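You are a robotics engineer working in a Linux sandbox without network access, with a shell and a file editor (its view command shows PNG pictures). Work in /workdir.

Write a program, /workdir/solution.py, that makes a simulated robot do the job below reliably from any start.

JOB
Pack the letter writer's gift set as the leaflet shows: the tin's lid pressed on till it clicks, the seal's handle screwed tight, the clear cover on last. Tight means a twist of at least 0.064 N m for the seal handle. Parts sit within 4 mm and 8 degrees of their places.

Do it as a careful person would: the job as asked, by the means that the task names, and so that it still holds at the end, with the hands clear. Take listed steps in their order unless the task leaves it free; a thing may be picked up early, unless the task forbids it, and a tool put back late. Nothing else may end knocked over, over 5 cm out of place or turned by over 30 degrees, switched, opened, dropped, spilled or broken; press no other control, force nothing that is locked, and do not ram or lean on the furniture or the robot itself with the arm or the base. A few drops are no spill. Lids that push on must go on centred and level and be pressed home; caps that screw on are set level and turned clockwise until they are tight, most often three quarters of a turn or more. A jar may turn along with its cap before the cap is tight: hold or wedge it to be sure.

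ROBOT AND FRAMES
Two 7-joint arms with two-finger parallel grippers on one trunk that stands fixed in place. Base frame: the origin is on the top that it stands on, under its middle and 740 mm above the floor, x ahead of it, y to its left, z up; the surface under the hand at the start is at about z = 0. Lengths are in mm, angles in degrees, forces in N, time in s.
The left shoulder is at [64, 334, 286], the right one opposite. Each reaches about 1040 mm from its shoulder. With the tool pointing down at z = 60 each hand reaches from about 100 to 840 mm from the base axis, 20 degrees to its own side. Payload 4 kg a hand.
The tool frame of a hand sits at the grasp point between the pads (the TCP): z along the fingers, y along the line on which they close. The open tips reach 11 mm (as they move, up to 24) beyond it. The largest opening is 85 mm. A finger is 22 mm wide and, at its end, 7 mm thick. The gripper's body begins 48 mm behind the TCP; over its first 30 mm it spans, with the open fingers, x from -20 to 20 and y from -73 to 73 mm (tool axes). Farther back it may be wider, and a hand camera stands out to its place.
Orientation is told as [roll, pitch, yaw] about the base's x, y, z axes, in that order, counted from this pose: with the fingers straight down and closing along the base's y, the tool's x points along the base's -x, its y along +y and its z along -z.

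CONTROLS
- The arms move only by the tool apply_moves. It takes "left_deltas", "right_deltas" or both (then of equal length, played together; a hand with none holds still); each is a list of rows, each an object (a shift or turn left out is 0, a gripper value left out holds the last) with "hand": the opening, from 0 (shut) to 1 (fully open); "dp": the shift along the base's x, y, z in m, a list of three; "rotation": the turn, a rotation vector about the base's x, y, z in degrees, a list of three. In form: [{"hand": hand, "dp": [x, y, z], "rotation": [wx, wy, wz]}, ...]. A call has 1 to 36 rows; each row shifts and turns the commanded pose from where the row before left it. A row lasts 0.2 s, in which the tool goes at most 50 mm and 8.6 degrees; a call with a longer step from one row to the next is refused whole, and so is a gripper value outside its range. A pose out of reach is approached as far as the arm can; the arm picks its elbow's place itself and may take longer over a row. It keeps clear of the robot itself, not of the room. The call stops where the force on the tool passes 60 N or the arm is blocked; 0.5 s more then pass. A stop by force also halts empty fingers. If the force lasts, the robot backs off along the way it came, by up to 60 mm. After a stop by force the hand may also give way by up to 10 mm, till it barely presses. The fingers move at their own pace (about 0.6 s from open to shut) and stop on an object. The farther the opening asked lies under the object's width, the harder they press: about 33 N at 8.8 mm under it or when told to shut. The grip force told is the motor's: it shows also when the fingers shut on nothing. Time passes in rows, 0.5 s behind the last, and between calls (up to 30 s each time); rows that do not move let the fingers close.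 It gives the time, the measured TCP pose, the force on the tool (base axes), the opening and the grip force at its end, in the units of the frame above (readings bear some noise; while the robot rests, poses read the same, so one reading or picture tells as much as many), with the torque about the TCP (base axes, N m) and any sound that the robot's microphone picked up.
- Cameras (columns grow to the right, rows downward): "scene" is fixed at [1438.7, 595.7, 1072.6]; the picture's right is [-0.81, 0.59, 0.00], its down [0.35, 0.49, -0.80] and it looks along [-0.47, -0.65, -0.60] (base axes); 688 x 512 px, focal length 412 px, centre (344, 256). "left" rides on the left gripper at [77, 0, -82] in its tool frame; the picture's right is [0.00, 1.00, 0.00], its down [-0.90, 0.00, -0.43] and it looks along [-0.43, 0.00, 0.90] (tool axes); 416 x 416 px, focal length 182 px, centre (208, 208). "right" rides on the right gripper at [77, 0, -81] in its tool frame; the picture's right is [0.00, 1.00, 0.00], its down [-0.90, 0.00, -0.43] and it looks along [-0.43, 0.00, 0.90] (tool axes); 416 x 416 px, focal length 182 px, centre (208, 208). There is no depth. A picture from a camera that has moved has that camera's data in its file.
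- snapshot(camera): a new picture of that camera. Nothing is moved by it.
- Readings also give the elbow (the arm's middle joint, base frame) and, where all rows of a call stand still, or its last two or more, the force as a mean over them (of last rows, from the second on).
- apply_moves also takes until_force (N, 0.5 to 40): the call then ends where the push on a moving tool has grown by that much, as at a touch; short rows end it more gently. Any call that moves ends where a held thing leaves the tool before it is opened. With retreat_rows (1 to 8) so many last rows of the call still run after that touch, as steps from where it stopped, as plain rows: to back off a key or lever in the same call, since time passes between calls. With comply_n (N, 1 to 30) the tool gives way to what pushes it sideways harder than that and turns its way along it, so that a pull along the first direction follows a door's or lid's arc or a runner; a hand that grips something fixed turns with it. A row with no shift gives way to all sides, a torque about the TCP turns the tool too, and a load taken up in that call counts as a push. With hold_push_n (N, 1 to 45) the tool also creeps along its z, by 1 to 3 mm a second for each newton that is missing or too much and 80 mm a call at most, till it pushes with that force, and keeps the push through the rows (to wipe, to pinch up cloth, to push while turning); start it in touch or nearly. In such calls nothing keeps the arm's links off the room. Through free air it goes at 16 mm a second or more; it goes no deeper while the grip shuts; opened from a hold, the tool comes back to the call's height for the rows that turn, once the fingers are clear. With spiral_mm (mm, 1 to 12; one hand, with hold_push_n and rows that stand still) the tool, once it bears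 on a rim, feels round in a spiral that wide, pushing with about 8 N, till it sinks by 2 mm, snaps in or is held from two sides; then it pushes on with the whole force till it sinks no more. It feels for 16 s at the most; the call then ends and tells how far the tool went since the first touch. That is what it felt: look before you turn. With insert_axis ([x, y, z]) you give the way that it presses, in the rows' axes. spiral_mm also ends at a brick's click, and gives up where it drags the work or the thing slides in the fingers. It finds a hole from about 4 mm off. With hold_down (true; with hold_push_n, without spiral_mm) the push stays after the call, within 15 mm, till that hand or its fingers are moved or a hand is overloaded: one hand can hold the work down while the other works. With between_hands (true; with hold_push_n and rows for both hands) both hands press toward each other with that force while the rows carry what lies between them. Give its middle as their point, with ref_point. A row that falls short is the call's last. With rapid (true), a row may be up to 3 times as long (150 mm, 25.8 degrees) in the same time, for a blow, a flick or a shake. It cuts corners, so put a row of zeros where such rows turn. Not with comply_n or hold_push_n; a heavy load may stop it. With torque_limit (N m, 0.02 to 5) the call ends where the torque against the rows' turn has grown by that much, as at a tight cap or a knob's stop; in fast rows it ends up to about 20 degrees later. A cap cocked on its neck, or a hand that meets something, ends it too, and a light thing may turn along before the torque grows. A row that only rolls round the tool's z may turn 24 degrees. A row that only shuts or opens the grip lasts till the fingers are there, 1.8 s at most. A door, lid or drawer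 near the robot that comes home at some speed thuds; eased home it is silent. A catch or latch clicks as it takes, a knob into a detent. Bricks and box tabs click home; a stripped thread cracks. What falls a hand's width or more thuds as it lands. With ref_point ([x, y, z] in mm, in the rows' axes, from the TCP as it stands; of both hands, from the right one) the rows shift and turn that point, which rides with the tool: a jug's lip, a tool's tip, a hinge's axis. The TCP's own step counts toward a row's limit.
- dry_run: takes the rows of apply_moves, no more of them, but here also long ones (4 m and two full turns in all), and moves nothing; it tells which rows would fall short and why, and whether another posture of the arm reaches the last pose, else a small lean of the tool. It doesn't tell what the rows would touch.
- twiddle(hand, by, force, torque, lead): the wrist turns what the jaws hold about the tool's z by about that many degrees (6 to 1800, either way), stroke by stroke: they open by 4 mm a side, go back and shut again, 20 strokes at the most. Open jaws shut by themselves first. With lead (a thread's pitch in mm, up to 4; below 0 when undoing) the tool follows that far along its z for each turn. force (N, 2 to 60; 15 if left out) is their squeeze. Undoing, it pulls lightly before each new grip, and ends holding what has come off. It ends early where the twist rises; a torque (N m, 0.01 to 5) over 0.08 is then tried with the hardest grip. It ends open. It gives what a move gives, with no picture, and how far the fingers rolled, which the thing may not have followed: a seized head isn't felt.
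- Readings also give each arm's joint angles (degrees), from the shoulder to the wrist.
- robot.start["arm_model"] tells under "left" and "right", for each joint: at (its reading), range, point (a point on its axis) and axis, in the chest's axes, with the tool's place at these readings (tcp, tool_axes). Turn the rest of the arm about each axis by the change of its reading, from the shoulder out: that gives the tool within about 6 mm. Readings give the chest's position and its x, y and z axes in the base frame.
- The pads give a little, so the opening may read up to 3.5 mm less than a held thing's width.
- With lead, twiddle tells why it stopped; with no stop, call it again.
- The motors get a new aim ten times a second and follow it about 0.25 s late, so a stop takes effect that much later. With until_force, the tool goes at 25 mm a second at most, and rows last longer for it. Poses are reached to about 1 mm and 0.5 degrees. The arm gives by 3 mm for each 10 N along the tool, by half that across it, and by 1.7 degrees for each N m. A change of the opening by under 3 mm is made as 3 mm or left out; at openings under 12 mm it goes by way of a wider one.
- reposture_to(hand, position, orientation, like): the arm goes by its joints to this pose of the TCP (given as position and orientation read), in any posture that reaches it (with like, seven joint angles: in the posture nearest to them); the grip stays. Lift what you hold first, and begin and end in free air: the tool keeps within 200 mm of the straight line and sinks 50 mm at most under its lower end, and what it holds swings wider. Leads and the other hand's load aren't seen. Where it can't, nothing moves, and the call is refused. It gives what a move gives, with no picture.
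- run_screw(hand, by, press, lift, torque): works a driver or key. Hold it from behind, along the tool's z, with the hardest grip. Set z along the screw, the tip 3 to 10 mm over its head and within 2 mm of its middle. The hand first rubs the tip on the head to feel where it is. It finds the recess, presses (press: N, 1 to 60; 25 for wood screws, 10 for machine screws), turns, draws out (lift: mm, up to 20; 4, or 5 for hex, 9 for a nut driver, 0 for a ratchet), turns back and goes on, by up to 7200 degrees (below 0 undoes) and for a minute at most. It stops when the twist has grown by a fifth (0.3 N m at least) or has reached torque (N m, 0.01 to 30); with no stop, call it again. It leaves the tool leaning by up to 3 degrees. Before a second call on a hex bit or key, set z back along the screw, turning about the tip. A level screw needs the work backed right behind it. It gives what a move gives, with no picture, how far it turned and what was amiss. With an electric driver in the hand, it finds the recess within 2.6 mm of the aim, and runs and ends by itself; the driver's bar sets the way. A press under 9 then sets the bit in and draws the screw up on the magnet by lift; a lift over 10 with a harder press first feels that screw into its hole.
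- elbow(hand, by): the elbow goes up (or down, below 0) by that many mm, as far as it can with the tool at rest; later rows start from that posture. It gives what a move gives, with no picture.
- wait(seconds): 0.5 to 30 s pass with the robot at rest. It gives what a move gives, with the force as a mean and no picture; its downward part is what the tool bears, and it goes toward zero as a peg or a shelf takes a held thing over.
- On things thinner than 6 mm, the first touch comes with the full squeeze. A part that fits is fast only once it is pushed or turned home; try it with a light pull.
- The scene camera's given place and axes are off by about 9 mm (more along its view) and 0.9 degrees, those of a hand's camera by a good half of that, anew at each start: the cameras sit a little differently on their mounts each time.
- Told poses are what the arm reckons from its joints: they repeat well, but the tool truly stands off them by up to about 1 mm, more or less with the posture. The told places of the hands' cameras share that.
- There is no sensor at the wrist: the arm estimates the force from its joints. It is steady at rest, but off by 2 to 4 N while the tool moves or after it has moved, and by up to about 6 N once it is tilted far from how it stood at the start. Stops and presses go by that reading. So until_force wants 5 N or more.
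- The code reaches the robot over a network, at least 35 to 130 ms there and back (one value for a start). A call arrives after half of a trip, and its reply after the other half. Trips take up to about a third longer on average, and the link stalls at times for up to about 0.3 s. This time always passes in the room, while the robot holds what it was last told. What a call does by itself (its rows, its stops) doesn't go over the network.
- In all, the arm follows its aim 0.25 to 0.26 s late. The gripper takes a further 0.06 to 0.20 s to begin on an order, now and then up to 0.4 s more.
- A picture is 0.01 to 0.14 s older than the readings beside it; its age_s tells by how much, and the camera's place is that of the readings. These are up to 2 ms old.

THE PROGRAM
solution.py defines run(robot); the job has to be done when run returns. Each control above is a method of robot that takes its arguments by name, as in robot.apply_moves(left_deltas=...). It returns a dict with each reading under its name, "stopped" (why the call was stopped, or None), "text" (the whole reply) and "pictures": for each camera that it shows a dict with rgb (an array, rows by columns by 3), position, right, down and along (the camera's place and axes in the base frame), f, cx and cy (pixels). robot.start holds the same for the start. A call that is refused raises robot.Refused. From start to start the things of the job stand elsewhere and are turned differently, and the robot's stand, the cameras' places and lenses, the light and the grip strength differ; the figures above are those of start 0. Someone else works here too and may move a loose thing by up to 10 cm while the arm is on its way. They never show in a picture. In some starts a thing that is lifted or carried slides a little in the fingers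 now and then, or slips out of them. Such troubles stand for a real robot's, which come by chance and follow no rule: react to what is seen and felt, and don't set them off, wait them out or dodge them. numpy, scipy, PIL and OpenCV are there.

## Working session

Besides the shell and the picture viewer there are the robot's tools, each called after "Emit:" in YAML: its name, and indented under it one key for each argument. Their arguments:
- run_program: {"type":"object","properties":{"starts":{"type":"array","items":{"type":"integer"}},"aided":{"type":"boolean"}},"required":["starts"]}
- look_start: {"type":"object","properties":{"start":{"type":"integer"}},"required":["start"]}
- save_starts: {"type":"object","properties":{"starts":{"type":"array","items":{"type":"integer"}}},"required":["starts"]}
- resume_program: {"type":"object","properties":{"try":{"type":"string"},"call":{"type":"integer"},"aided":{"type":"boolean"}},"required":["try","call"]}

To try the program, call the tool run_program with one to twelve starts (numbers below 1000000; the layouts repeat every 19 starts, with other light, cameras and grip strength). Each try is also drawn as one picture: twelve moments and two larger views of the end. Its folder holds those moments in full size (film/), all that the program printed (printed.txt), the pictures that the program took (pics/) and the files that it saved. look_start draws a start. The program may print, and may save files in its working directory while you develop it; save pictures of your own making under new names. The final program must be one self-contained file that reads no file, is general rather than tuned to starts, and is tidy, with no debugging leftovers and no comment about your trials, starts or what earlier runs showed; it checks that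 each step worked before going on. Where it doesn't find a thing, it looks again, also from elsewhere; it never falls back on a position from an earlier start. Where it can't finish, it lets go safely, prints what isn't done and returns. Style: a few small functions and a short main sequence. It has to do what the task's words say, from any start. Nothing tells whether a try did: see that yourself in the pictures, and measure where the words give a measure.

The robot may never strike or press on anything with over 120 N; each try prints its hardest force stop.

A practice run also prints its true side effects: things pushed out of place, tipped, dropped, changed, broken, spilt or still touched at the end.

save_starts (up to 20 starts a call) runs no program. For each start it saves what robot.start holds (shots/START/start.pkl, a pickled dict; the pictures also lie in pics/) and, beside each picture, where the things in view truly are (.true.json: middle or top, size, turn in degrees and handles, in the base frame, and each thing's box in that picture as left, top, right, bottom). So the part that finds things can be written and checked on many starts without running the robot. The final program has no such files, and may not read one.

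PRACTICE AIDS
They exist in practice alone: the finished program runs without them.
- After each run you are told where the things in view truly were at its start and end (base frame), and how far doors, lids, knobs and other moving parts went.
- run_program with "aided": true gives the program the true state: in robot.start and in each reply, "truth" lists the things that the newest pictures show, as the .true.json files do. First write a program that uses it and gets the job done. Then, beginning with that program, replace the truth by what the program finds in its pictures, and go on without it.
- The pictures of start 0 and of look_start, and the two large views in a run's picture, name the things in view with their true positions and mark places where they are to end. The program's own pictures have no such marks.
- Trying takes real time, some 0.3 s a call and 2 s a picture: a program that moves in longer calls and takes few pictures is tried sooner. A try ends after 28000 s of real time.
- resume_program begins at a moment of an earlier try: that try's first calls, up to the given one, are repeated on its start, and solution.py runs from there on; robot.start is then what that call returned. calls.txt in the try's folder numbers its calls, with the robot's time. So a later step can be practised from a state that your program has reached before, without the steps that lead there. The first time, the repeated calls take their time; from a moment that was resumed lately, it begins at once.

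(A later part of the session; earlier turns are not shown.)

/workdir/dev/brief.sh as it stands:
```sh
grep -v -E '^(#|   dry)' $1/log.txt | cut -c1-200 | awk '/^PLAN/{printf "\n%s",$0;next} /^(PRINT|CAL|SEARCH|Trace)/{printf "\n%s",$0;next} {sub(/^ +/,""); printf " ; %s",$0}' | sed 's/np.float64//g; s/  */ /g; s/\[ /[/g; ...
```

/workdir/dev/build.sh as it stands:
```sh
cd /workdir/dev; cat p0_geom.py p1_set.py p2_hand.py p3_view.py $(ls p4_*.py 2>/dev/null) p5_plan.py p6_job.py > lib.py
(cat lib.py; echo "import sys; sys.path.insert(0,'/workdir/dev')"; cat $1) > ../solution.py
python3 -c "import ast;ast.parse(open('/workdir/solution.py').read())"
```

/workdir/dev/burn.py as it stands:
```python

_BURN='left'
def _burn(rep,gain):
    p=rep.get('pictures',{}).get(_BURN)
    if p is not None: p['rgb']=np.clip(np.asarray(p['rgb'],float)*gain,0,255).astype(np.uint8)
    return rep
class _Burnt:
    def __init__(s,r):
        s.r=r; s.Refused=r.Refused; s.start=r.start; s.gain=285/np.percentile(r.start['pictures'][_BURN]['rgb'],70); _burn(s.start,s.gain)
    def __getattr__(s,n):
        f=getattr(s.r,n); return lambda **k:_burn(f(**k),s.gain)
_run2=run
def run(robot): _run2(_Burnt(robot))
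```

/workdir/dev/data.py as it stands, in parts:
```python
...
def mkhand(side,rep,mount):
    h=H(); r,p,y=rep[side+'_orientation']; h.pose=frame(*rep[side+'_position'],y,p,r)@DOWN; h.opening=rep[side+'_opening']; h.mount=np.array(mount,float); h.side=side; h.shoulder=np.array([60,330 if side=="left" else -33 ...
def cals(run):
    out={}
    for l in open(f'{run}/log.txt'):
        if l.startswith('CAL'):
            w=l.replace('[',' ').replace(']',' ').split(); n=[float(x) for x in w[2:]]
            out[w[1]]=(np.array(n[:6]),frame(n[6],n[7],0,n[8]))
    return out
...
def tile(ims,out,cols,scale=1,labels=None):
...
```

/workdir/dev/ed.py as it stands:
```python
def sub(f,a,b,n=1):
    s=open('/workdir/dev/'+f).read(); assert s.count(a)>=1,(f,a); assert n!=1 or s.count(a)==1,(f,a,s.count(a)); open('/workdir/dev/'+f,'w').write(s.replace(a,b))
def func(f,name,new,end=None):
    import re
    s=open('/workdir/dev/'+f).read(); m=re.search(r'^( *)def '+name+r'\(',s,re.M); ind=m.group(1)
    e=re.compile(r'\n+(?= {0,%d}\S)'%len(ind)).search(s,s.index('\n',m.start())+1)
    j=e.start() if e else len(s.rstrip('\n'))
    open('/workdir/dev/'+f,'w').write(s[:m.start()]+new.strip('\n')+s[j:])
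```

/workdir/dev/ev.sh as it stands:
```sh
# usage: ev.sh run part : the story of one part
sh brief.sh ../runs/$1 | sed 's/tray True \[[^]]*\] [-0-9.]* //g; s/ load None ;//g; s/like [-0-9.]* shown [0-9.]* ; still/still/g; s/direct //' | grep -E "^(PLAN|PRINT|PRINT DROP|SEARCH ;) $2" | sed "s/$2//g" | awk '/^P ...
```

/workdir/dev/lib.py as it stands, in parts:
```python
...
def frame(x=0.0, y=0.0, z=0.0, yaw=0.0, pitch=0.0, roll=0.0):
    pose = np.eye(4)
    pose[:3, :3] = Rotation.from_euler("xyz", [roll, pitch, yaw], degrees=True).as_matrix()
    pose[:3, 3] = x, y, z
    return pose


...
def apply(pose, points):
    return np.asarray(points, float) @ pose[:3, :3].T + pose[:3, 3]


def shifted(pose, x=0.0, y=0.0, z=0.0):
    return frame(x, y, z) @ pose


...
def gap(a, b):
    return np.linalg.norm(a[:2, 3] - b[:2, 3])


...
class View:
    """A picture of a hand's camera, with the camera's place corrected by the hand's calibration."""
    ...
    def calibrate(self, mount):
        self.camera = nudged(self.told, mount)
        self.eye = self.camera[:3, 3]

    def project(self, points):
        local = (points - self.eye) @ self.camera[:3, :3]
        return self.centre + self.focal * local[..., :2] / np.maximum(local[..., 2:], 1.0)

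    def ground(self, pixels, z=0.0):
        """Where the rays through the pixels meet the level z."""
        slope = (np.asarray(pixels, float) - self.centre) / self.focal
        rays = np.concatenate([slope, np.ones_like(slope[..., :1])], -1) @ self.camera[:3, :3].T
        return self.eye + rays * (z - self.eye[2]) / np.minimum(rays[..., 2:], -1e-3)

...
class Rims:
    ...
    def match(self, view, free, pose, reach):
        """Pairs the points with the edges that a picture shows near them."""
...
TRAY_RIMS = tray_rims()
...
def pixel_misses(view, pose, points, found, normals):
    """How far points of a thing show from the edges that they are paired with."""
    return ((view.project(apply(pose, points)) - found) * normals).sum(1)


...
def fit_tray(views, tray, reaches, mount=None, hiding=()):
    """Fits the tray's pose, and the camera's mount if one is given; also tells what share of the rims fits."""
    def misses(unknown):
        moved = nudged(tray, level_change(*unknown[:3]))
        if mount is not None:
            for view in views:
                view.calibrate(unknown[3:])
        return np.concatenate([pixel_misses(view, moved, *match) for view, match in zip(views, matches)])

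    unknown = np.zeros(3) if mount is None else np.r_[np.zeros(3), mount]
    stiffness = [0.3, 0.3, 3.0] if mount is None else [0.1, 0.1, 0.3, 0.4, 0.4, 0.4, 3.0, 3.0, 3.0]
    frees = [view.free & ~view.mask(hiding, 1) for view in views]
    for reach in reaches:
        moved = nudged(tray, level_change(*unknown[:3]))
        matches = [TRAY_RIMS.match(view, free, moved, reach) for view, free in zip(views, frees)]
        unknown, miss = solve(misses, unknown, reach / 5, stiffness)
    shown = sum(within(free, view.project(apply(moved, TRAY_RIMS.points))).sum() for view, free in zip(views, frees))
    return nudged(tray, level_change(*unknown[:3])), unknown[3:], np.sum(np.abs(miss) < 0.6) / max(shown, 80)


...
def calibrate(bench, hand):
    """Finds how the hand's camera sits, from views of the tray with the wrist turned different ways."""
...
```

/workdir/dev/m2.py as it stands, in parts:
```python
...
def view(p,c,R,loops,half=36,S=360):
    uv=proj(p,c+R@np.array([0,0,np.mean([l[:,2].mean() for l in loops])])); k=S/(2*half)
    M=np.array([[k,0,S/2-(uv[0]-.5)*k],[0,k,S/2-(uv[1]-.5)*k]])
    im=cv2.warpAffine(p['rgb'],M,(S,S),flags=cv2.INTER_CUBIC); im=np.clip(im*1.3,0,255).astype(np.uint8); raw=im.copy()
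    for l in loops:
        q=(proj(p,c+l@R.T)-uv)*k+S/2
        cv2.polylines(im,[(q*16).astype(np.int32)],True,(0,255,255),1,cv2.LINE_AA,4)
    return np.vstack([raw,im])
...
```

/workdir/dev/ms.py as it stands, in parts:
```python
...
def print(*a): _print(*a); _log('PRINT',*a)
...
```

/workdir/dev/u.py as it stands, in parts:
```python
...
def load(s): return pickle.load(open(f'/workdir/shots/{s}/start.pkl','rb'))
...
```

Emit:
run_program:
  starts: [11,3]
  aided: true

```text
start 11: the program ran to its end; ended at 57 s after 56 calls; force stops 0; side effects: none; picture: runs/038_start11/film.png
truly, at the start (base frame, mm): small blue ink bottle middle [106.0, 47.0, 23.0], turned -32.0 degrees; small green ink bottle middle [488.0, 1.0, 23.0], turned 36.0 degrees; small black ink bottle middle [518.0, 85.0, 23.0], turned -48.0 degrees; small orange ink bottle middle [251.0, 28.0, 23.0], turned 71.0 degrees; red wax stick middle [445.0, 138.0, 8.0], turned -121.0 degrees; gold wax stick middle [329.0, 166.0, 8.0], turned 72.0 degrees; purple wax stick middle [156.0, 196.0, 8.0], turned 84.0 degrees; white wax stick middle [381.0, 216.0, 8.0], turned -156.0 degrees; teal tape roll middle [837.0, -299.0, 8.0], turned 43.0 degrees; pink tape roll middle [719.0, -229.0, 8.0], turned -118.0 degrees; yellow tape roll middle [684.0, -135.0, 8.0], turned -164.0 degrees; nib tin middle [453.0, 48.0, 11.0], turned 130.0 degrees; seal die middle [540.0, 24.0, 12.0], turned 22.0 degrees; clear cover middle [657.0, -351.0, 46.0], turned 139.0 degrees; tin lid middle [265.0, 234.0, 5.0], turned 81.0 degrees; seal handle middle [618.0, 12.0, 12.0], turned 93.0 degrees
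truly, at the end (base frame, mm): small blue ink bottle middle [106.0, 47.0, 23.0], turned -32.0 degrees; small green ink bottle middle [488.0, 1.0, 23.0], turned 36.0 degrees; small orange ink bottle middle [251.0, 28.0, 23.0], turned 71.0 degrees; red wax stick middle [445.0, 138.0, 8.0], turned -121.0 degrees; gold wax stick middle [329.0, 166.0, 8.0], turned 72.0 degrees; purple wax stick middle [156.0, 196.0, 8.0], turned 84.0 degrees; white wax stick middle [381.0, 216.0, 8.0], turned -156.0 degrees; teal tape roll middle [837.0, -299.0, 8.0], turned 43.0 degrees; pink tape roll middle [719.0, -229.0, 8.0], turned -118.0 degrees; yellow tape roll middle [684.0, -135.0, 8.0], turned -164.0 degrees; nib tin middle [453.0, 48.0, 11.0], turned 130.0 degrees; clear cover middle [657.0, -351.0, 46.0], turned 139.0 degrees; tin lid middle [265.0, 234.0, 5.0], turned 81.0 degrees; seal handle middle [618.0, 12.0, 12.0], turned 93.0 degrees; gift set tray middle [438.0, -127.0, 31.0], turned 135.0 degrees; leaflet middle [229.0, -208.0, 133.0], turned 132.0 degrees
the right camera could not be calibrated
Not packed: red wax stick, gold wax stick, purple wax stick, white wax stick, blue ink bottle, green ink bottle, black ink bottle, orange ink bottle, nib tin, seal die, tin lid, seal handle, teal tape roll, pink tape roll, yellow tape roll, clear cover

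start 3: the program ran to its end; ended at 66 s after 55 calls; force stops 0; side effects: none; picture: runs/038_start3/film.png
truly, at the start (base frame, mm): small blue ink bottle middle [487.0, 256.0, 23.0], turned 165.0 degrees; small green ink bottle middle [217.0, 279.0, 23.0], turned 174.0 degrees; small black ink bottle middle [396.0, 214.0, 23.0], turned 6.0 degrees; small orange ink bottle middle [253.0, 353.0, 23.0], turned 143.0 degrees; red wax stick middle [383.0, 294.0, 8.0], turned 85.0 degrees; gold wax stick middle [469.0, 149.0, 8.0], turned 162.0 degrees; purple wax stick middle [635.0, 147.0, 8.0], turned 16.0 degrees; white wax stick middle [634.0, 261.0, 8.0], turned -174.0 degrees; teal tape roll middle [590.0, -312.0, 8.0], turned -4.0 degrees; pink tape roll middle [551.0, -201.0, 8.0], turned 82.0 degrees; yellow tape roll middle [558.0, -395.0, 8.0], turned -95.0 degrees; nib tin middle [554.0, -84.0, 11.0], turned 106.0 degrees; seal die middle [433.0, 72.0, 12.0], turned -151.0 degrees; clear cover middle [366.0, -398.0, 46.0], turned 71.0 degrees; tin lid middle [601.0, -16.0, 5.0], turned -54.0 degrees; seal handle middle [519.0, 78.0, 12.0], turned -157.0 degrees
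truly, at the end (base frame, mm): small blue ink bottle middle [487.0, 256.0, 23.0], turned 165.0 degrees; small green ink bottle middle [217.0, 279.0, 23.0], turned 174.0 degrees; small black ink bottle middle [396.0, 214.0, 23.0], turned 6.0 degrees; small orange ink bottle middle [253.0, 353.0, 23.0], turned 143.0 degrees; red wax stick middle [383.0, 294.0, 8.0], turned 85.0 degrees; gold wax stick middle [469.0, 149.0, 8.0], turned 162.0 degrees; purple wax stick middle [635.0, 147.0, 8.0], turned 16.0 degrees; white wax stick middle [634.0, 261.0, 8.0], turned -174.0 degrees; teal tape roll middle [590.0, -312.0, 8.0], turned -4.0 degrees; pink tape roll middle [551.0, -201.0, 8.0], turned 82.0 degrees; yellow tape roll middle [558.0, -395.0, 8.0], turned -95.0 degrees; nib tin middle [554.0, -84.0, 11.0], turned 106.0 degrees; seal die middle [433.0, 72.0, 12.0], turned -151.0 degrees; clear cover middle [366.0, -398.0, 46.0], turned 71.0 degrees; tin lid middle [601.0, -16.0, 5.0], turned -54.0 degrees; seal handle middle [519.0, 78.0, 12.0], turned -157.0 degrees
the right camera could not be calibrated
Not packed: red wax stick, gold wax stick, purple wax stick, white wax stick, blue ink bottle, green ink bottle, black ink bottle, orange ink bottle, nib tin, seal die, tin lid, seal handle, teal tape roll, pink tape roll, yellow tape roll, clear cover
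```

```bash
cd /workdir/dev; sed -i "s/_BURN='right'/_BURN='left'/" burn.py; cat main.py burn.py > ms.py; sh build.sh ms.py
```

```text
(no output)
```

Emit:
run_program:
  starts: [5,7]
  aided: true

```text
start 5: the program ran to its end; ended at 34 s after 38 calls; force stops 0; side effects: none; picture: runs/039_start5/film.png
truly, at the start (base frame, mm): small blue ink bottle middle [353.0, 498.0, 23.0], turned -3.0 degrees; small green ink bottle middle [265.0, 367.0, 23.0], turned 16.0 degrees; small black ink bottle middle [401.0, 169.0, 23.0], turned -30.0 degrees; small orange ink bottle middle [543.0, 417.0, 23.0], turned 137.0 degrees; red wax stick middle [296.0, 255.0, 8.0], turned 95.0 degrees; gold wax stick middle [495.0, 292.0, 8.0], turned 70.0 degrees; purple wax stick middle [541.0, 144.0, 8.0], turned 172.0 degrees; white wax stick middle [597.0, 37.0, 8.0], turned 51.0 degrees; teal tape roll middle [604.0, -283.0, 8.0], turned -14.0 degrees; pink tape roll middle [542.0, -84.0, 8.0], turned -18.0 degrees; yellow tape roll middle [630.0, -397.0, 8.0], turned -55.0 degrees; nib tin middle [529.0, 218.0, 11.0], turned 90.0 degrees; seal die middle [454.0, 231.0, 12.0], turned 111.0 degrees; clear cover middle [446.0, -293.0, 46.0], turned 108.0 degrees; tin lid middle [446.0, 361.0, 5.0], turned 170.0 degrees; seal handle middle [623.0, -118.0, 12.0], turned 126.0 degrees
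truly, at the end (base frame, mm): small blue ink bottle middle [353.0, 498.0, 23.0], turned -3.0 degrees; small green ink bottle middle [265.0, 367.0, 23.0], turned 16.0 degrees; small black ink bottle middle [401.0, 169.0, 23.0], turned -30.0 degrees; small orange ink bottle middle [543.0, 417.0, 23.0], turned 137.0 degrees; red wax stick middle [296.0, 255.0, 8.0], turned 95.0 degrees; gold wax stick middle [495.0, 292.0, 8.0], turned 70.0 degrees; purple wax stick middle [541.0, 144.0, 8.0], turned 172.0 degrees; white wax stick middle [597.0, 37.0, 8.0], turned 51.0 degrees; teal tape roll middle [604.0, -283.0, 8.0], turned -14.0 degrees; pink tape roll middle [542.0, -84.0, 8.0], turned -18.0 degrees; yellow tape roll middle [630.0, -397.0, 8.0], turned -55.0 degrees; nib tin middle [529.0, 218.0, 11.0], turned 90.0 degrees; seal die middle [454.0, 231.0, 12.0], turned 111.0 degrees; clear cover middle [446.0, -293.0, 46.0], turned 108.0 degrees; tin lid middle [446.0, 361.0, 5.0], turned 170.0 degrees; seal handle middle [623.0, -118.0, 12.0], turned 126.0 degrees
the left camera could not be calibrated
Not packed: red wax stick, gold wax stick, purple wax stick, white wax stick, blue ink bottle, green ink bottle, black ink bottle, orange ink bottle, nib tin, seal die, tin lid, seal handle, teal tape roll, pink tape roll, yellow tape roll, clear cover

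start 7: the program ran to its end; ended at 537 s after 387 calls; force stops 0; side effects: none; picture: runs/039_start7/film.png
truly, at the start (base frame, mm): small blue ink bottle middle [273.0, 87.0, 23.0], turned -47.0 degrees; small green ink bottle middle [342.0, 71.0, 23.0], turned -162.0 degrees; small black ink bottle middle [278.0, -59.0, 23.0], turned -137.0 degrees; small orange ink bottle middle [301.0, 18.0, 23.0], turned -18.0 degrees; red wax stick middle [132.0, 0.0, 8.0], turned -9.0 degrees; gold wax stick middle [243.0, 136.0, 8.0], turned -70.0 degrees; purple wax stick middle [313.0, 271.0, 8.0], turned -74.0 degrees; white wax stick middle [112.0, 215.0, 8.0], turned 69.0 degrees; teal tape roll middle [767.0, -217.0, 8.0], turned -99.0 degrees; pink tape roll middle [542.0, 54.0, 8.0], turned -102.0 degrees; yellow tape roll middle [516.0, -26.0, 8.0], turned -11.0 degrees; nib tin middle [164.0, 99.0, 11.0], turned 160.0 degrees; seal die middle [470.0, 18.0, 12.0], turned 135.0 degrees; clear cover middle [648.0, -306.0, 46.0], turned 127.0 degrees; tin lid middle [442.0, 99.0, 5.0], turned 83.0 degrees; seal handle middle [677.0, -82.0, 12.0], turned 121.0 degrees
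truly, at the end (base frame, mm): small blue ink bottle middle [470.0, -222.0, 35.0], turned -45.0 degrees; small green ink bottle middle [439.0, -193.0, 35.0], turned 135.0 degrees; small black ink bottle middle [410.0, -163.0, 35.0], turned 135.0 degrees; small orange ink bottle middle [379.0, -133.0, 35.0], turned -45.0 degrees; red wax stick middle [529.0, -176.0, 20.0], turned -45.0 degrees; gold wax stick middle [508.0, -156.0, 20.0], turned -45.0 degrees; purple wax stick middle [489.0, -135.0, 20.0], turned -45.0 degrees; white wax stick middle [468.0, -115.0, 20.0], turned 135.0 degrees; pink tape roll middle [405.0, -42.0, 43.0], turned -86.0 degrees; yellow tape roll middle [405.0, -43.0, 58.0], turned -24.0 degrees; nib tin middle [348.0, -98.0, 23.0], turned 148.0 degrees; seal die middle [440.0, -86.0, 24.0], turned 43.0 degrees; clear cover middle [439.0, -126.0, 54.0], turned 135.0 degrees; tin lid middle [348.0, -98.0, 33.0], turned 68.0 degrees; seal handle middle [440.0, -86.0, 49.0], turned 132.0 degrees; leaflet middle [279.0, -299.0, 133.0], turned 129.0 degrees
The gift set is packed.
```

```bash
cd /workdir/dev; cp lib.py ../solution.py
```

```text
(no output)
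```

```bash
cd /workdir/dev; cmp lib.py ../solution.py && echo same; cat > t63.py <<'E'
from data import *
import lib
ims=[];lab=[]
for run,side in (('038_start11','right'),('038_start3','right'),('039_start5','left'),('039_start7','left'),('037_start127','right')):
    d='/workdir/runs/'+run; f=sorted((x for x in glob.glob(d+'/pics/*.png') if '/000_' not in x),key=lambda x:int(x.split('/')[-1].split('_')[0])); meta=pickle.load(open(d+'/meta.pkl','rb'))
    gain=1 if '127' in run else 285/np.percentile(np.array(Image.open(f'{d}/pics/000_{side}.png').convert('RGB')),70)
    V=[]
    for x,m in zip(f,meta):
        if m['tag']=='cal' and m['side']==side and len(V)<4:
            h=mkhand(side,m['rep'],np.zeros(6)); h.overexposed=True
            V.append(View(dict(m['pic'],rgb=np.clip(np.array(Image.open(x).convert('RGB'))*gain,0,255)),h))
    T=pickle.load(open('trays.pkl','rb'))[int(run.split('start')[1])%19]
    tray,mount,share=fit_tray(V,frame(T[0]+2,T[1]-2,0,T[3]),(10,8,5,3,2,1.5),np.zeros(6))
    print(run,round(gain,2),mount.round(2),round(share,2),[round(fit_tray([v],tray,(4,2.5,1.5))[2],2) for v in V],'shifted',[round(fit_tray([v],tray@frame(0,29),(4,2.5,1.5))[2],2) for v in V])
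    for v in V:
        im=np.ascontiguousarray(v.rgb.astype(np.uint8)); pts,found,n=TRAY_RIMS.match(v,v.free,tray,1.5); ok=np.abs(pixel_misses(v,tray,pts,found,n))<.6
        for p in v.project(apply(tray,TRAY_RIMS.points)): cv2.circle(im,tuple(np.round(p).astype(int).tolist()),1,(255,0,0),-1)
        for p in v.project(apply(tray,pts[ok])): cv2.circle(im,tuple(np.round(p).astype(int).tolist()),1,(0,200,0),-1)
        ims.append(im[:320])
tile(ims[:12],'a.png',4,0.85)
E
python3 t63.py
```

```text
same
038_start11 1.82 [ 4.03  4.42 -5.63 -0.12 -0.02  0.5 ] 0.21 [np.float64(0.33), np.float64(0.12), np.float64(0.05), np.float64(0.45)] shifted [np.float64(0.57), np.float64(0.26), np.float64(0.08), np.float64(0.25)]
038_start3 2.07 [ 2.96 -0.51  0.73  0.22  0.38  0.05] 0.55 [np.float64(0.58), np.float64(0.55), np.float64(0.59), np.float64(0.54)] shifted [np.float64(0.39), np.float64(0.28), np.float64(0.35), np.float64(0.34)]
039_start5 1.54 [-3.56  1.25  2.67  0.12 -0.1   0.31] 0.58 [np.float64(0.57), np.float64(0.57), np.float64(0.58), np.float64(0.71)] shifted [np.float64(0.32), np.float64(0.31), np.float64(0.33), np.float64(0.35)]
039_start7 1.76 [ 1.08 -2.17  1.58  0.05  0.49 -0.28] 0.84 [np.float64(0.95), np.float64(0.79), np.float64(0.86), np.float64(0.9)] shifted [np.float64(0.48), np.float64(0.42), np.float64(0.45), np.float64(0.49)]
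037_start127 1 [-4.23 -0.21  2.83 -0.07 -0.28  0.29] 0.82 [np.float64(0.84), np.float64(0.94), np.float64(0.76), np.float64(0.74)] shifted [np.float64(0.63), np.float64(0.47), np.float64(0.41), np.float64(0.39)]
```

View /workdir/pics/a.png

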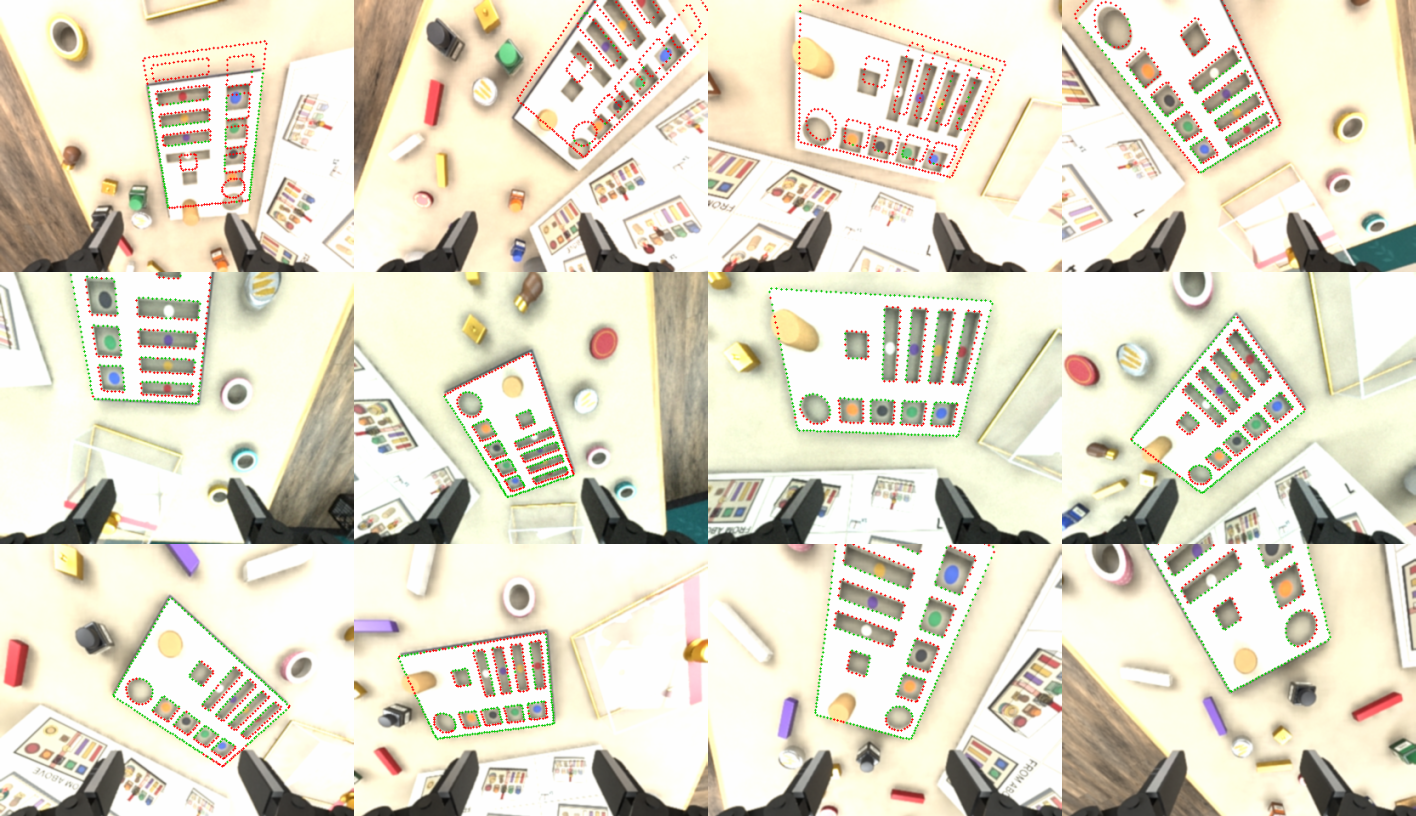

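```bash
cd /workdir/dev; ls ../runs/038_start11/pics | grep png | tr '\n' ' '; grep -v '   dry' ../runs/038_start11/log.txt | cut -c1-230 | sed 's/F=\[[^]]*\] op=[^q]*//' | head -50; python3 -c "
import pickle; print(pickle.load(open('trays.pkl','rb'))[11])"
```

```text
000_left.png 000_right.png 000_scene.png 006_left.png 010_left.png 013_left.png 017_left.png 020_left.png 026_right.png 030_right.png 033_right.png 038_right.png 041_right.png 045_right.png 048_right.png 052_right.png 055_right.png 058_right.png 062_right.png 065_right.png #1 [6|7] apply right n=26  p=[482.4, -484.0, 379.9] o=[-0.2, 0.1, 160.1] q=[-23, 19, -4, 70, 1, 91, -1] 
#2 [10|12] apply left n=17  p=[391.6, -32.8, 329.8] o=[-0.3, -0.2, 120.1] q=[38, 26, -17, 69, 8, 86, 6] 
#3 snap 0 left 
   tray True [440.4, -119.7] 44.8 load None
#4 [14|20] apply left n=9  p=[461.2, 24.6, 169.5] o=[0.1, 0.2, 50.2] q=[19, 38, -31, 86, 20, 63, 76] 
#5 snap 1 left cal
#6 [16|23] apply left n=6  p=[539.3, -64.5, 199.5] o=[-0.1, -0.3, 95.5] q=[33, 49, -18, 52, 14, 80, 38] 
#7 snap 2 left cal
#8 [19|26] apply left n=9  p=[368.1, -93.5, 150.8] o=[0.2, 0.1, 160.4] q=[52, 37, -3, 84, 2, 59, -36] 
#9 snap 3 left cal
#10 [21|30] apply left n=6  p=[342.4, -81.4, 169.9] o=[0.0, -0.1, -154.8] q=[60, 33, 8, 88, -5, 60, -76] 
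#11 snap 4 left cal
CAL left [ 6.05 -1.8  -7.05 -0.19 -0.28  0.03] [ 439.25 -125.93] 45.08 0
#12 [25|36] apply left n=16  p=[482.4, 483.9, 380.3] o=[-0.1, -0.1, -160.4] q=[-5, 19, 23, 71, -7, 92, 7] 
#13 [28|40] apply right n=11  p=[476.4, -93.9, 170.0] o=[0.2, 0.0, 128.2] q=[23, 31, -9, 92, 6, 58, -86] 
#14 snap 5 right cal
#15 [31|45] apply right n=6  p=[342.0, -10.5, 199.4] o=[0.1, -0.3, 173.1] q=[32, 24, -22, 99, 10, 59, -65] 
#16 snap 6 right cal
#17 [34|49] apply right n=9  p=[398.7, -191.9, 149.8] o=[-0.2, 0.2, -121.5] q=[-6, 25, -37, 114, 20, 47, 16] 
#18 snap 7 right cal
#19 [36|53] apply right n=6  p=[527.6, -228.3, 169.9] o=[-0.2, -0.2, -77.0] q=[-16, 39, -47, 91, 31, 64, 64] 
#20 [38|55] elbow right n=0 {'by': 250} p=[527.2, -228.3, 170.6] o=[-0.1, -0.2, -77.0] q=[-4, 33, -25, 91, 16, 59, 77] 
#21 snap 8 right cal
   tray True [438.6, -127.0] 45.1 load None
#22 [41|60] apply right n=2  p=[520.9, -231.3, 190.6] o=[0.1, -0.1, -91.8] q=[-2, 30, -22, 91, 12, 61, 65] 
#23 snap 9 right cal
#24 [43|64] apply right n=5  p=[383.9, -89.9, 220.1] o=[-0.1, -0.2, -116.8] q=[21, 20, -20, 101, 8, 61, 19] 
#25 snap 10 right cal
#26 [46|69] apply right n=9  p=[362.1, -124.8, 129.9] o=[0.0, 0.0, 178.5] q=[31, 22, -4, 117, 2, 41, -38] 
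#27 snap 11 right cal
#28 [48|73] apply right n=6  p=[456.1, -98.5, 190.0] o=[-0.2, 0.0, 133.1] q=[36, 27, 8, 95, -4, 59, -73] 
#29 snap 12 right cal
   tray True [439.1, -127.1] 44.8 load None
#30 [51|78] apply right n=1  p=[476.1, -95.1, 220.3] o=[0.2, 0.2, 128.2] q=[36, 27, 10, 88, -4, 66, -77] 
#31 snap 13 right cal
#32 [53|81] apply right n=6  p=[341.9, -11.5, 250.4] o=[0.2, 0.1, 173.3] q=[46, 19, -4, 94, 2, 67, -56] 
#33 snap 14 right cal
#34 [55|85] apply right n=9  p=[398.0, -192.8, 159.4] o=[-0.2, 0.0, -122.0] q=[12, 20, -12, 114, 5, 47, 31] 
#35 snap 15 right cal
#36 [57|88] apply right n=6  p=[527.4, -230.7, 220.0] o=[0.0, 0.3, -76.6] q=[-1, 29, -19, 87, 10, 66, 83] 
#37 snap 16 right cal
   tray True [438.9, -126.7] 45.0 load None
PRINT the right camera could not be calibrated
PRINT Not packed: red wax stick, gold wax stick, purple wax stick, white wax stick, blue ink bottle, green ink bottle, black ink bottle, orange ink bottle, nib tin, seal die, tin lid, seal handle, teal tape roll, pink tape roll, y
[ 452.3954335  -127.2849879    10.50097603   44.56212192]
```

```bash
cd /workdir/dev; python3 - <<'E'
from ed import *
sub('p3_view.py','''                view.calibrate(unknown[3:])
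        return np.concatenate([pixel_misses(view, moved, *match) for view, match in zip(views, matches)])

    unknown = np.zeros(3) if mount is None else np.r_[np.zeros(3), mount]
    stiffness = [0.3, 0.3, 3.0] if mount is None else [0.1, 0.1, 0.3, 0.4, 0.4, 0.4, 3.0, 3.0, 3.0]
''','''                view.calibrate(unknown[4:])
        return unknown[3] + np.concatenate([pixel_misses(view, moved, *match) for view, match in zip(views, matches)])

    unknown = np.r_[np.zeros(4), () if mount is None else mount]    # shift, turn, pixels of glare round the top, mount
    stiffness = [0.3, 0.3, 3.0, 3.0] if mount is None else [0.1, 0.1, 0.3, 3.0, 0.4, 0.4, 0.4, 3.0, 3.0, 3.0]
''')
sub('p3_view.py','unknown[3:], np.sum(np.abs(miss) < 0.6)','unknown[4:], np.sum(np.abs(miss) < 0.6)')
E
sh build.sh /dev/null; awk 'length>120{print FILENAME": "FNR}' lib.py
cat > t64.py <<'E'
from data import *
import lib,lib_old
def views(run,side,burn):
    d='/workdir/runs/'+run; f=sorted((x for x in glob.glob(d+'/pics/*.png') if '/000_' not in x),key=lambda x:int(x.split('/')[-1].split('_')[0])); meta=pickle.load(open(d+'/meta.pkl','rb'))
    gain=burn/np.percentile(np.array(Image.open(f'{d}/pics/000_{side}.png').convert('RGB')),70) if burn else 1
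    return [View(dict(m['pic'],rgb=np.clip(np.array(Image.open(x).convert('RGB'))*gain,0,255)),mkhand(side,m['rep'],np.zeros(6))) for x,m in zip(f,meta) if m['tag']=='cal' and m['side']==side][:4]
for run in ('038_start11','038_start3','039_start7','037_start127','036_start1047','036_start1037','026_start107','023_start12','023_start4','021_start18','014_start5','015_start13'):
    c=cals('/workdir/runs/'+run); T=c['left'][1]
    for side in('left','right'):
        o=[]; ref=None
        for burn in (0,285):
            for L in (lib_old,lib):
                V=views(run,side,burn); tray,mount,share=L.fit_tray(V,shifted(T,2,-2),(10,8,5,3,2,1.5),np.zeros(6))
                g=np.array([v.ground([208,130]) for v in V]); ref=g if ref is None else ref
                sh=max(L.fit_tray([v],tray@frame(0,29),(4,2.5,1.5))[2] for v in V)
                o.append(f"{share:.2f}/{sh:.2f} d={np.abs(g-ref).max():.1f} t={gap(tray,T):.1f}")
        print(f'{run[4:]:10}',side[0],*o,sep=' | ',flush=True)
E
python3 t64.py; cp lib.py ../solution.py
```

```text
start11    | l | 0.99/0.55 d=0.0 t=0.0 | 0.99/0.54 d=0.0 t=0.0 | 0.94/0.56 d=0.0 t=0.0 | 0.95/0.57 d=0.0 t=0.0
start11    | r | 0.98/0.57 d=0.0 t=1.3 | 0.99/0.57 d=0.1 t=1.3 | 0.59/0.39 d=0.2 t=1.6 | 0.99/0.56 d=0.1 t=1.4
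start3     | l | 0.87/0.51 d=0.0 t=0.0 | 0.97/0.51 d=0.1 t=0.1 | 0.51/0.34 d=0.3 t=0.1 | 0.97/0.51 d=0.2 t=0.2
start3     | r | 0.89/0.66 d=0.0 t=0.7 | 0.96/0.67 d=0.1 t=0.7 | 0.54/0.39 d=0.4 t=0.5 | 0.96/0.67 d=0.1 t=0.6
start7     | l | 0.99/0.54 d=0.0 t=0.2 | 0.99/0.54 d=0.0 t=0.2 | 0.84/0.50 d=0.1 t=0.0 | 0.94/0.51 d=0.1 t=0.2
start7     | r | 0.99/0.62 d=0.0 t=0.8 | 0.99/0.61 d=0.0 t=0.8 | 0.77/0.48 d=0.2 t=0.7 | 0.90/0.54 d=0.1 t=0.8
start127   | l | 0.99/0.54 d=0.0 t=0.0 | 0.99/0.54 d=0.0 t=0.0 | 0.87/0.50 d=0.1 t=0.0 | 0.93/0.53 d=0.0 t=0.1
start127   | r | 0.82/0.64 d=0.0 t=0.9 | 0.90/0.68 d=0.1 t=0.9 | 0.70/0.54 d=0.1 t=1.1 | 0.79/0.60 d=0.1 t=0.9
start1047  | l | 0.86/0.52 d=0.0 t=0.0 | 0.89/0.52 d=0.1 t=0.0 | 0.43/0.31 d=0.2 t=0.6 | 0.78/0.50 d=0.2 t=0.1
start1047  | r | 0.81/0.55 d=0.0 t=1.3 | 0.99/0.57 d=0.2 t=1.4 | 0.50/0.38 d=0.4 t=1.3 | 0.91/0.56 d=0.2 t=1.4
start1037  | l | 0.99/0.56 d=0.0 t=0.0 | 0.99/0.56 d=0.0 t=0.0 | 0.94/0.57 d=0.0 t=0.0 | 0.95/0.56 d=0.0 t=0.0
start1037  | r | 0.99/0.59 d=0.0 t=0.3 | 0.99/0.59 d=0.0 t=0.3 | 0.75/0.43 d=0.2 t=0.4 | 0.97/0.59 d=0.1 t=0.2
start107   | l | 0.83/0.47 d=0.0 t=0.0 | 0.96/0.50 d=0.1 t=0.1 | 0.41/0.30 d=0.5 t=0.4 | 0.80/0.48 d=0.1 t=0.3
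start107   | r | 0.99/0.70 d=0.0 t=1.3 | 0.99/0.70 d=0.0 t=1.3 | 0.87/0.64 d=0.1 t=1.4 | 0.90/0.68 d=0.0 t=1.3
start12    | l | 0.93/0.50 d=0.0 t=0.0 | 0.99/0.51 d=0.1 t=0.1 | 0.52/0.33 d=0.3 t=0.3 | 0.98/0.53 d=0.1 t=0.2
start12    | r | 0.99/0.69 d=0.0 t=0.3 | 0.99/0.69 d=0.0 t=0.3 | 0.95/0.67 d=0.0 t=0.4 | 0.96/0.67 d=0.0 t=0.4
start4     | l | 0.98/0.52 d=0.0 t=0.0 | 0.97/0.53 d=0.0 t=0.0 | 0.65/0.48 d=0.2 t=0.2 | 0.95/0.52 d=0.1 t=0.1
start4     | r | 0.99/0.62 d=0.0 t=0.4 | 0.99/0.61 d=0.1 t=0.5 | 0.60/0.41 d=0.3 t=0.2 | 0.98/0.60 d=0.1 t=0.5
start18    | l | 0.90/0.52 d=0.0 t=0.0 | 0.91/0.52 d=0.1 t=0.0 | 0.67/0.43 d=0.4 t=0.3 | 0.84/0.50 d=0.1 t=0.0
start18    | r | 0.84/0.69 d=0.0 t=0.7 | 0.88/0.70 d=0.0 t=0.7 | 0.59/0.48 d=0.1 t=0.5 | 0.86/0.69 d=0.1 t=0.7
start5     | l | 0.99/0.52 d=0.0 t=0.0 | 0.99/0.53 d=0.1 t=0.1 | 0.57/0.36 d=0.2 t=0.1 | 0.97/0.52 d=0.1 t=0.2
start5     | r | 0.99/0.71 d=0.0 t=0.3 | 0.99/0.71 d=0.0 t=0.2 | 0.87/0.69 d=0.1 t=0.3 | 0.98/0.70 d=0.0 t=0.2
start13    | l | 0.99/0.53 d=0.0 t=0.0 | 0.99/0.53 d=0.0 t=0.0 | 0.89/0.50 d=0.0 t=0.1 | 0.95/0.53 d=0.0 t=0.1
start13    | r | 0.94/0.67 d=0.0 t=1.5 | 0.99/0.67 d=0.1 t=1.4 | 0.51/0.38 d=0.3 t=1.6 | 0.98/0.67 d=0.1 t=1.4
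```

```bash
cd /workdir/dev; cp lib.py old/v25.py; sed -i "s/_BURN='left'/_BURN='right'/" burn.py; cat main.py burn.py > ms.py; sh build.sh ms.py
```

```text
(no output)
```

Emit:
run_program:
  starts: [11,3]
  aided: true

```text
start 11: the program ran to its end; ended at 713 s after 474 calls; force stops 0; side effects: none; picture: runs/040_start11/film.png
truly, at the start (base frame, mm): small blue ink bottle middle [106.0, 47.0, 23.0], turned -32.0 degrees; small green ink bottle middle [488.0, 1.0, 23.0], turned 36.0 degrees; small black ink bottle middle [518.0, 85.0, 23.0], turned -48.0 degrees; small orange ink bottle middle [251.0, 28.0, 23.0], turned 71.0 degrees; red wax stick middle [445.0, 138.0, 8.0], turned -121.0 degrees; gold wax stick middle [329.0, 166.0, 8.0], turned 72.0 degrees; purple wax stick middle [156.0, 196.0, 8.0], turned 84.0 degrees; white wax stick middle [381.0, 216.0, 8.0], turned -156.0 degrees; teal tape roll middle [837.0, -299.0, 8.0], turned 43.0 degrees; pink tape roll middle [719.0, -229.0, 8.0], turned -118.0 degrees; yellow tape roll middle [684.0, -135.0, 8.0], turned -164.0 degrees; nib tin middle [453.0, 48.0, 11.0], turned 130.0 degrees; seal die middle [540.0, 24.0, 12.0], turned 22.0 degrees; clear cover middle [657.0, -351.0, 46.0], turned 139.0 degrees; tin lid middle [265.0, 234.0, 5.0], turned 81.0 degrees; seal handle middle [618.0, 12.0, 12.0], turned 93.0 degrees
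truly, at the end (base frame, mm): small blue ink bottle middle [461.0, -222.0, 35.0], turned -49.0 degrees; small green ink bottle middle [434.0, -191.0, 35.0], turned 41.0 degrees; small black ink bottle middle [406.0, -159.0, 35.0], turned -49.0 degrees; small orange ink bottle middle [379.0, -128.0, 35.0], turned 41.0 degrees; red wax stick middle [525.0, -181.0, 20.0], turned 131.0 degrees; gold wax stick middle [505.0, -157.0, 20.0], turned 131.0 degrees; purple wax stick middle [487.0, -137.0, 20.0], turned 132.0 degrees; white wax stick middle [466.0, -115.0, 20.0], turned 131.0 degrees; teal tape roll middle [407.0, -39.0, 28.0], turned 48.0 degrees; pink tape roll middle [408.0, -41.0, 43.0], turned -108.0 degrees; yellow tape roll middle [408.0, -40.0, 58.0], turned -177.0 degrees; nib tin middle [346.0, -92.0, 23.0], turned 111.0 degrees; seal die middle [441.0, -85.0, 24.0], turned 38.0 degrees; clear cover middle [435.0, -126.0, 54.0], turned 131.0 degrees; tin lid middle [346.0, -92.0, 33.0], turned 65.0 degrees; seal handle middle [441.0, -85.0, 49.0], turned 123.0 degrees
The gift set is packed.

start 3: the program ran to its end; ended at 714 s after 479 calls; force stops 0; side effects: none; picture: runs/040_start3/film.png
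truly, at the start (base frame, mm): small blue ink bottle middle [487.0, 256.0, 23.0], turned 165.0 degrees; small green ink bottle middle [217.0, 279.0, 23.0], turned 174.0 degrees; small black ink bottle middle [396.0, 214.0, 23.0], turned 6.0 degrees; small orange ink bottle middle [253.0, 353.0, 23.0], turned 143.0 degrees; red wax stick middle [383.0, 294.0, 8.0], turned 85.0 degrees; gold wax stick middle [469.0, 149.0, 8.0], turned 162.0 degrees; purple wax stick middle [635.0, 147.0, 8.0], turned 16.0 degrees; white wax stick middle [634.0, 261.0, 8.0], turned -174.0 degrees; teal tape roll middle [590.0, -312.0, 8.0], turned -4.0 degrees; pink tape roll middle [551.0, -201.0, 8.0], turned 82.0 degrees; yellow tape roll middle [558.0, -395.0, 8.0], turned -95.0 degrees; nib tin middle [554.0, -84.0, 11.0], turned 106.0 degrees; seal die middle [433.0, 72.0, 12.0], turned -151.0 degrees; clear cover middle [366.0, -398.0, 46.0], turned 71.0 degrees; tin lid middle [601.0, -16.0, 5.0], turned -54.0 degrees; seal handle middle [519.0, 78.0, 12.0], turned -157.0 degrees
truly, at the end (base frame, mm): small blue ink bottle middle [375.0, -187.0, 35.0], turned -180.0 degrees; small green ink bottle middle [376.0, -144.0, 35.0], turned -180.0 degrees; small black ink bottle middle [376.0, -102.0, 35.0], turned 0.0 degrees; small orange ink bottle middle [376.0, -61.0, 35.0], turned 90.0 degrees; red wax stick middle [451.0, -197.0, 20.0], turned 90.0 degrees; gold wax stick middle [450.0, -168.0, 20.0], turned -90.0 degrees; purple wax stick middle [450.0, -140.0, 20.0], turned 90.0 degrees; white wax stick middle [451.0, -111.0, 20.0], turned -90.0 degrees; teal tape roll middle [457.0, -14.0, 28.0], turned -8.0 degrees; pink tape roll middle [456.0, -15.0, 43.0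], turned 82.0 degrees; yellow tape roll middle [458.0, -14.0, 58.0], turned -96.0 degrees; nib tin middle [378.0, -13.0, 23.0], turned 103.0 degrees; seal die middle [451.0, -71.0, 24.0], turned 177.0 degrees; clear cover middle [422.0, -98.0, 54.0], turned 90.0 degrees; tin lid middle [378.0, -13.0, 33.0], turned -84.0 degrees; seal handle middle [451.0, -71.0, 49.0], turned 87.0 degrees
The gift set is packed.
```

```bash
cd /workdir/dev; sed -i "s/_BURN='right'/_BURN='left'/" burn.py; cat main.py burn.py > ms.py; sh build.sh ms.py
```

```text
(no output)
```

Emit:
run_program:
  starts: [5]
  aided: true

```text
start 5: the program ran to its end; ended at 837 s after 594 calls; force stops 0; side effects: none; picture: runs/041_start5/film.png
truly, at the start (base frame, mm): small blue ink bottle middle [353.0, 498.0, 23.0], turned -3.0 degrees; small green ink bottle middle [265.0, 367.0, 23.0], turned 16.0 degrees; small black ink bottle middle [401.0, 169.0, 23.0], turned -30.0 degrees; small orange ink bottle middle [543.0, 417.0, 23.0], turned 137.0 degrees; red wax stick middle [296.0, 255.0, 8.0], turned 95.0 degrees; gold wax stick middle [495.0, 292.0, 8.0], turned 70.0 degrees; purple wax stick middle [541.0, 144.0, 8.0], turned 172.0 degrees; white wax stick middle [597.0, 37.0, 8.0], turned 51.0 degrees; teal tape roll middle [604.0, -283.0, 8.0], turned -14.0 degrees; pink tape roll middle [542.0, -84.0, 8.0], turned -18.0 degrees; yellow tape roll middle [630.0, -397.0, 8.0], turned -55.0 degrees; nib tin middle [529.0, 218.0, 11.0], turned 90.0 degrees; seal die middle [454.0, 231.0, 12.0], turned 111.0 degrees; clear cover middle [446.0, -293.0, 46.0], turned 108.0 degrees; tin lid middle [446.0, 361.0, 5.0], turned 170.0 degrees; seal handle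 middle [623.0, -118.0, 12.0], turned 126.0 degrees
truly, at the end (base frame, mm): small blue ink bottle middle [375.0, -88.0, 35.0], turned 0.0 degrees; small green ink bottle middle [374.0, -46.0, 35.0], turned 0.0 degrees; small black ink bottle middle [375.0, -3.0, 35.0], turned 1.0 degrees; small orange ink bottle middle [375.0, 37.0, 35.0], turned 90.0 degrees; red wax stick middle [450.0, -99.0, 20.0], turned 90.0 degrees; gold wax stick middle [450.0, -69.0, 20.0], turned 90.0 degrees; purple wax stick middle [450.0, -40.0, 20.0], turned 90.0 degrees; white wax stick middle [451.0, -12.0, 20.0], turned 90.0 degrees; teal tape roll middle [455.0, 85.0, 28.0], turned -14.0 degrees; pink tape roll middle [455.0, 85.0, 43.0], turned -16.0 degrees; yellow tape roll middle [455.0, 84.0, 58.0], turned -55.0 degrees; nib tin middle [375.0, 85.0, 23.0], turned 148.0 degrees; seal die middle [450.0, 28.0, 24.0], turned 178.0 degrees; clear cover middle [421.0, 0.0, 54.0], turned 90.0 degrees; tin lid middle [375.0, 85.0, 33.0], turned 116.0 degrees; seal handle middle [450.0, 28.0, 49.0], turned -88.0 degrees
nib tin: it is no longer there
seal die: it does not sit in its place
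seal die: it does not sit in its place
tin lid: no hand can look there
The gift set is packed.
```

```bash
cd /workdir/dev; cp lib.py ../solution.py
```

```text
(no output)
```

```bash
cd /workdir/dev; cmp lib.py ../solution.py && echo same; sh ev.sh 041_start5 "seal die" 400; sh ev.sh 041_start5 "tin lid" 300
```

```text
same
PLAN  right w 24 24 True [-68. -0. 0.] [453. 231. 30.7]
  close ([-0.6,-0.6,-0.0,1.0],0) ; still True ([-0.6,-0.6,-0.0,1.0],0) ; felt [-0.4 0.2 -0.2] ; hold [-0.3 -0. 30.6] ; load ([-0.3,-0.1,-0.6,0.1],0) ; felt [-0.4 0. 0.3] ; felt [0.3 0.2 0.1] ; like 0.45 shown 1.0 ; SITS  False ([-0.0,0.8,-0.0,-0.1],0)
PRINT : it does not sit in its place ; load None
SEARCH ;  ROUND 3 [449.0,28.0,24.0] ([-0.1,0.8,1.6,0.7],0) ('true',[30.0,27.0,24.0],0,'fit tilt',3) False
PLAN  right w 24 24 False [-89. -0. 0.] [449. 27.8 44.3] ; still True ([-0.1,0.8,1.6,0.7],0) ; felt [0. 0. -0.1] ; hold [-0.6 0.1 30.8] ; felt [0.4 0.2 6.1]
SEARCH ;  ROUND 3 [569.0,30.0,12.0] ([-1.3,-0.2,0.0,0.6],0) ('true',[151.0,31.0,12.0],0,'fit tilt',0) True
PLAN  right w 24 24 True [-89. -0. 0.] [568.7 30.8 30.7]
  close ([-1.4,-0.5,0.0,0.4],0) ; still True ([-1.4,-0.5,0.0,0.4],0) ; felt [0.3 -0.2 -0.5] ; hold [-0. 0. 31.1] ; load ([0.5,0.1,0.4,-0.3],0) ; felt [-1. -0.3 -1.1] ; felt [0.3 -0.2 -0.5] ; like 0.47 shown 1.0 ; SITS  False ([-0.3,0.2,-0.0,0.1],0)
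PRINT : it does not sit in its place ; load None
SEARCH ;  ROUND 3 [449.0,28.0,24.0] ([-0.6,0.5,1.7,1.2],0) ('true',[30.0,28.0,24.0],0,'fit tilt',1) False
PLAN  right w 24 24 False [-89. -0. 0.] [448.4 28.5 44.4] ; still True ([-0.6,0.5,1.7,1.2],0) ; felt [0.8 0.2 0.1] ; hold [-0.3 -0.1 30.9] ; felt [0.3 0. 5.8]
SEARCH ;  ROUND 3 [569.0,30.0,12.0] ([-1.0,-0.0,0.0,0.1],0) ('true',[150.0,30.0,12.0],0,'fit tilt',0) True
PLAN  right w 24 24 True [-180. -0. 0.] [568. 30. 30.7]
  close ([-0.4,0.2,0.0,0.3],0) ; still True ([-0.4,0.2,0.0,0.3],0) ; felt [1. -0.1 0.5] ; hold [-1. 0. 31.] ; load ([0.4,-0.4,0.1,-0.5],0) ; felt [-0.9 -0.2 1.5] ; felt [-0.1 0.4 0.5] ; like 0.7 shown 1.0 ; SITS  True ([-0.3,-1.1,-0.0,0.1],0)
PLAN  right w 40 40 True [-117. 15. 0.] [442.4 356.4 26.8]
PRINT : no hand can look there
PLAN  left w 40 40 True [153. -0. 0.] [444.8 361.1 24.7]
  close ([-1.3,0.3,-0.0,0.0],0) ; felt [-0.7 -0.4 -0.4] ; hold [0.3 0. 24.6] ; load ([-0.2,0.6,0.1,0.0],0) ; felt [0.2 0.4 -0.4] ; felt [0.3 0.1 3.4] ; felt [0.8 -0.4 5.7] ; like 0.97 shown 1.0 ; SITS  True ([-1.1,0.6,1.0,0.0],0)
```

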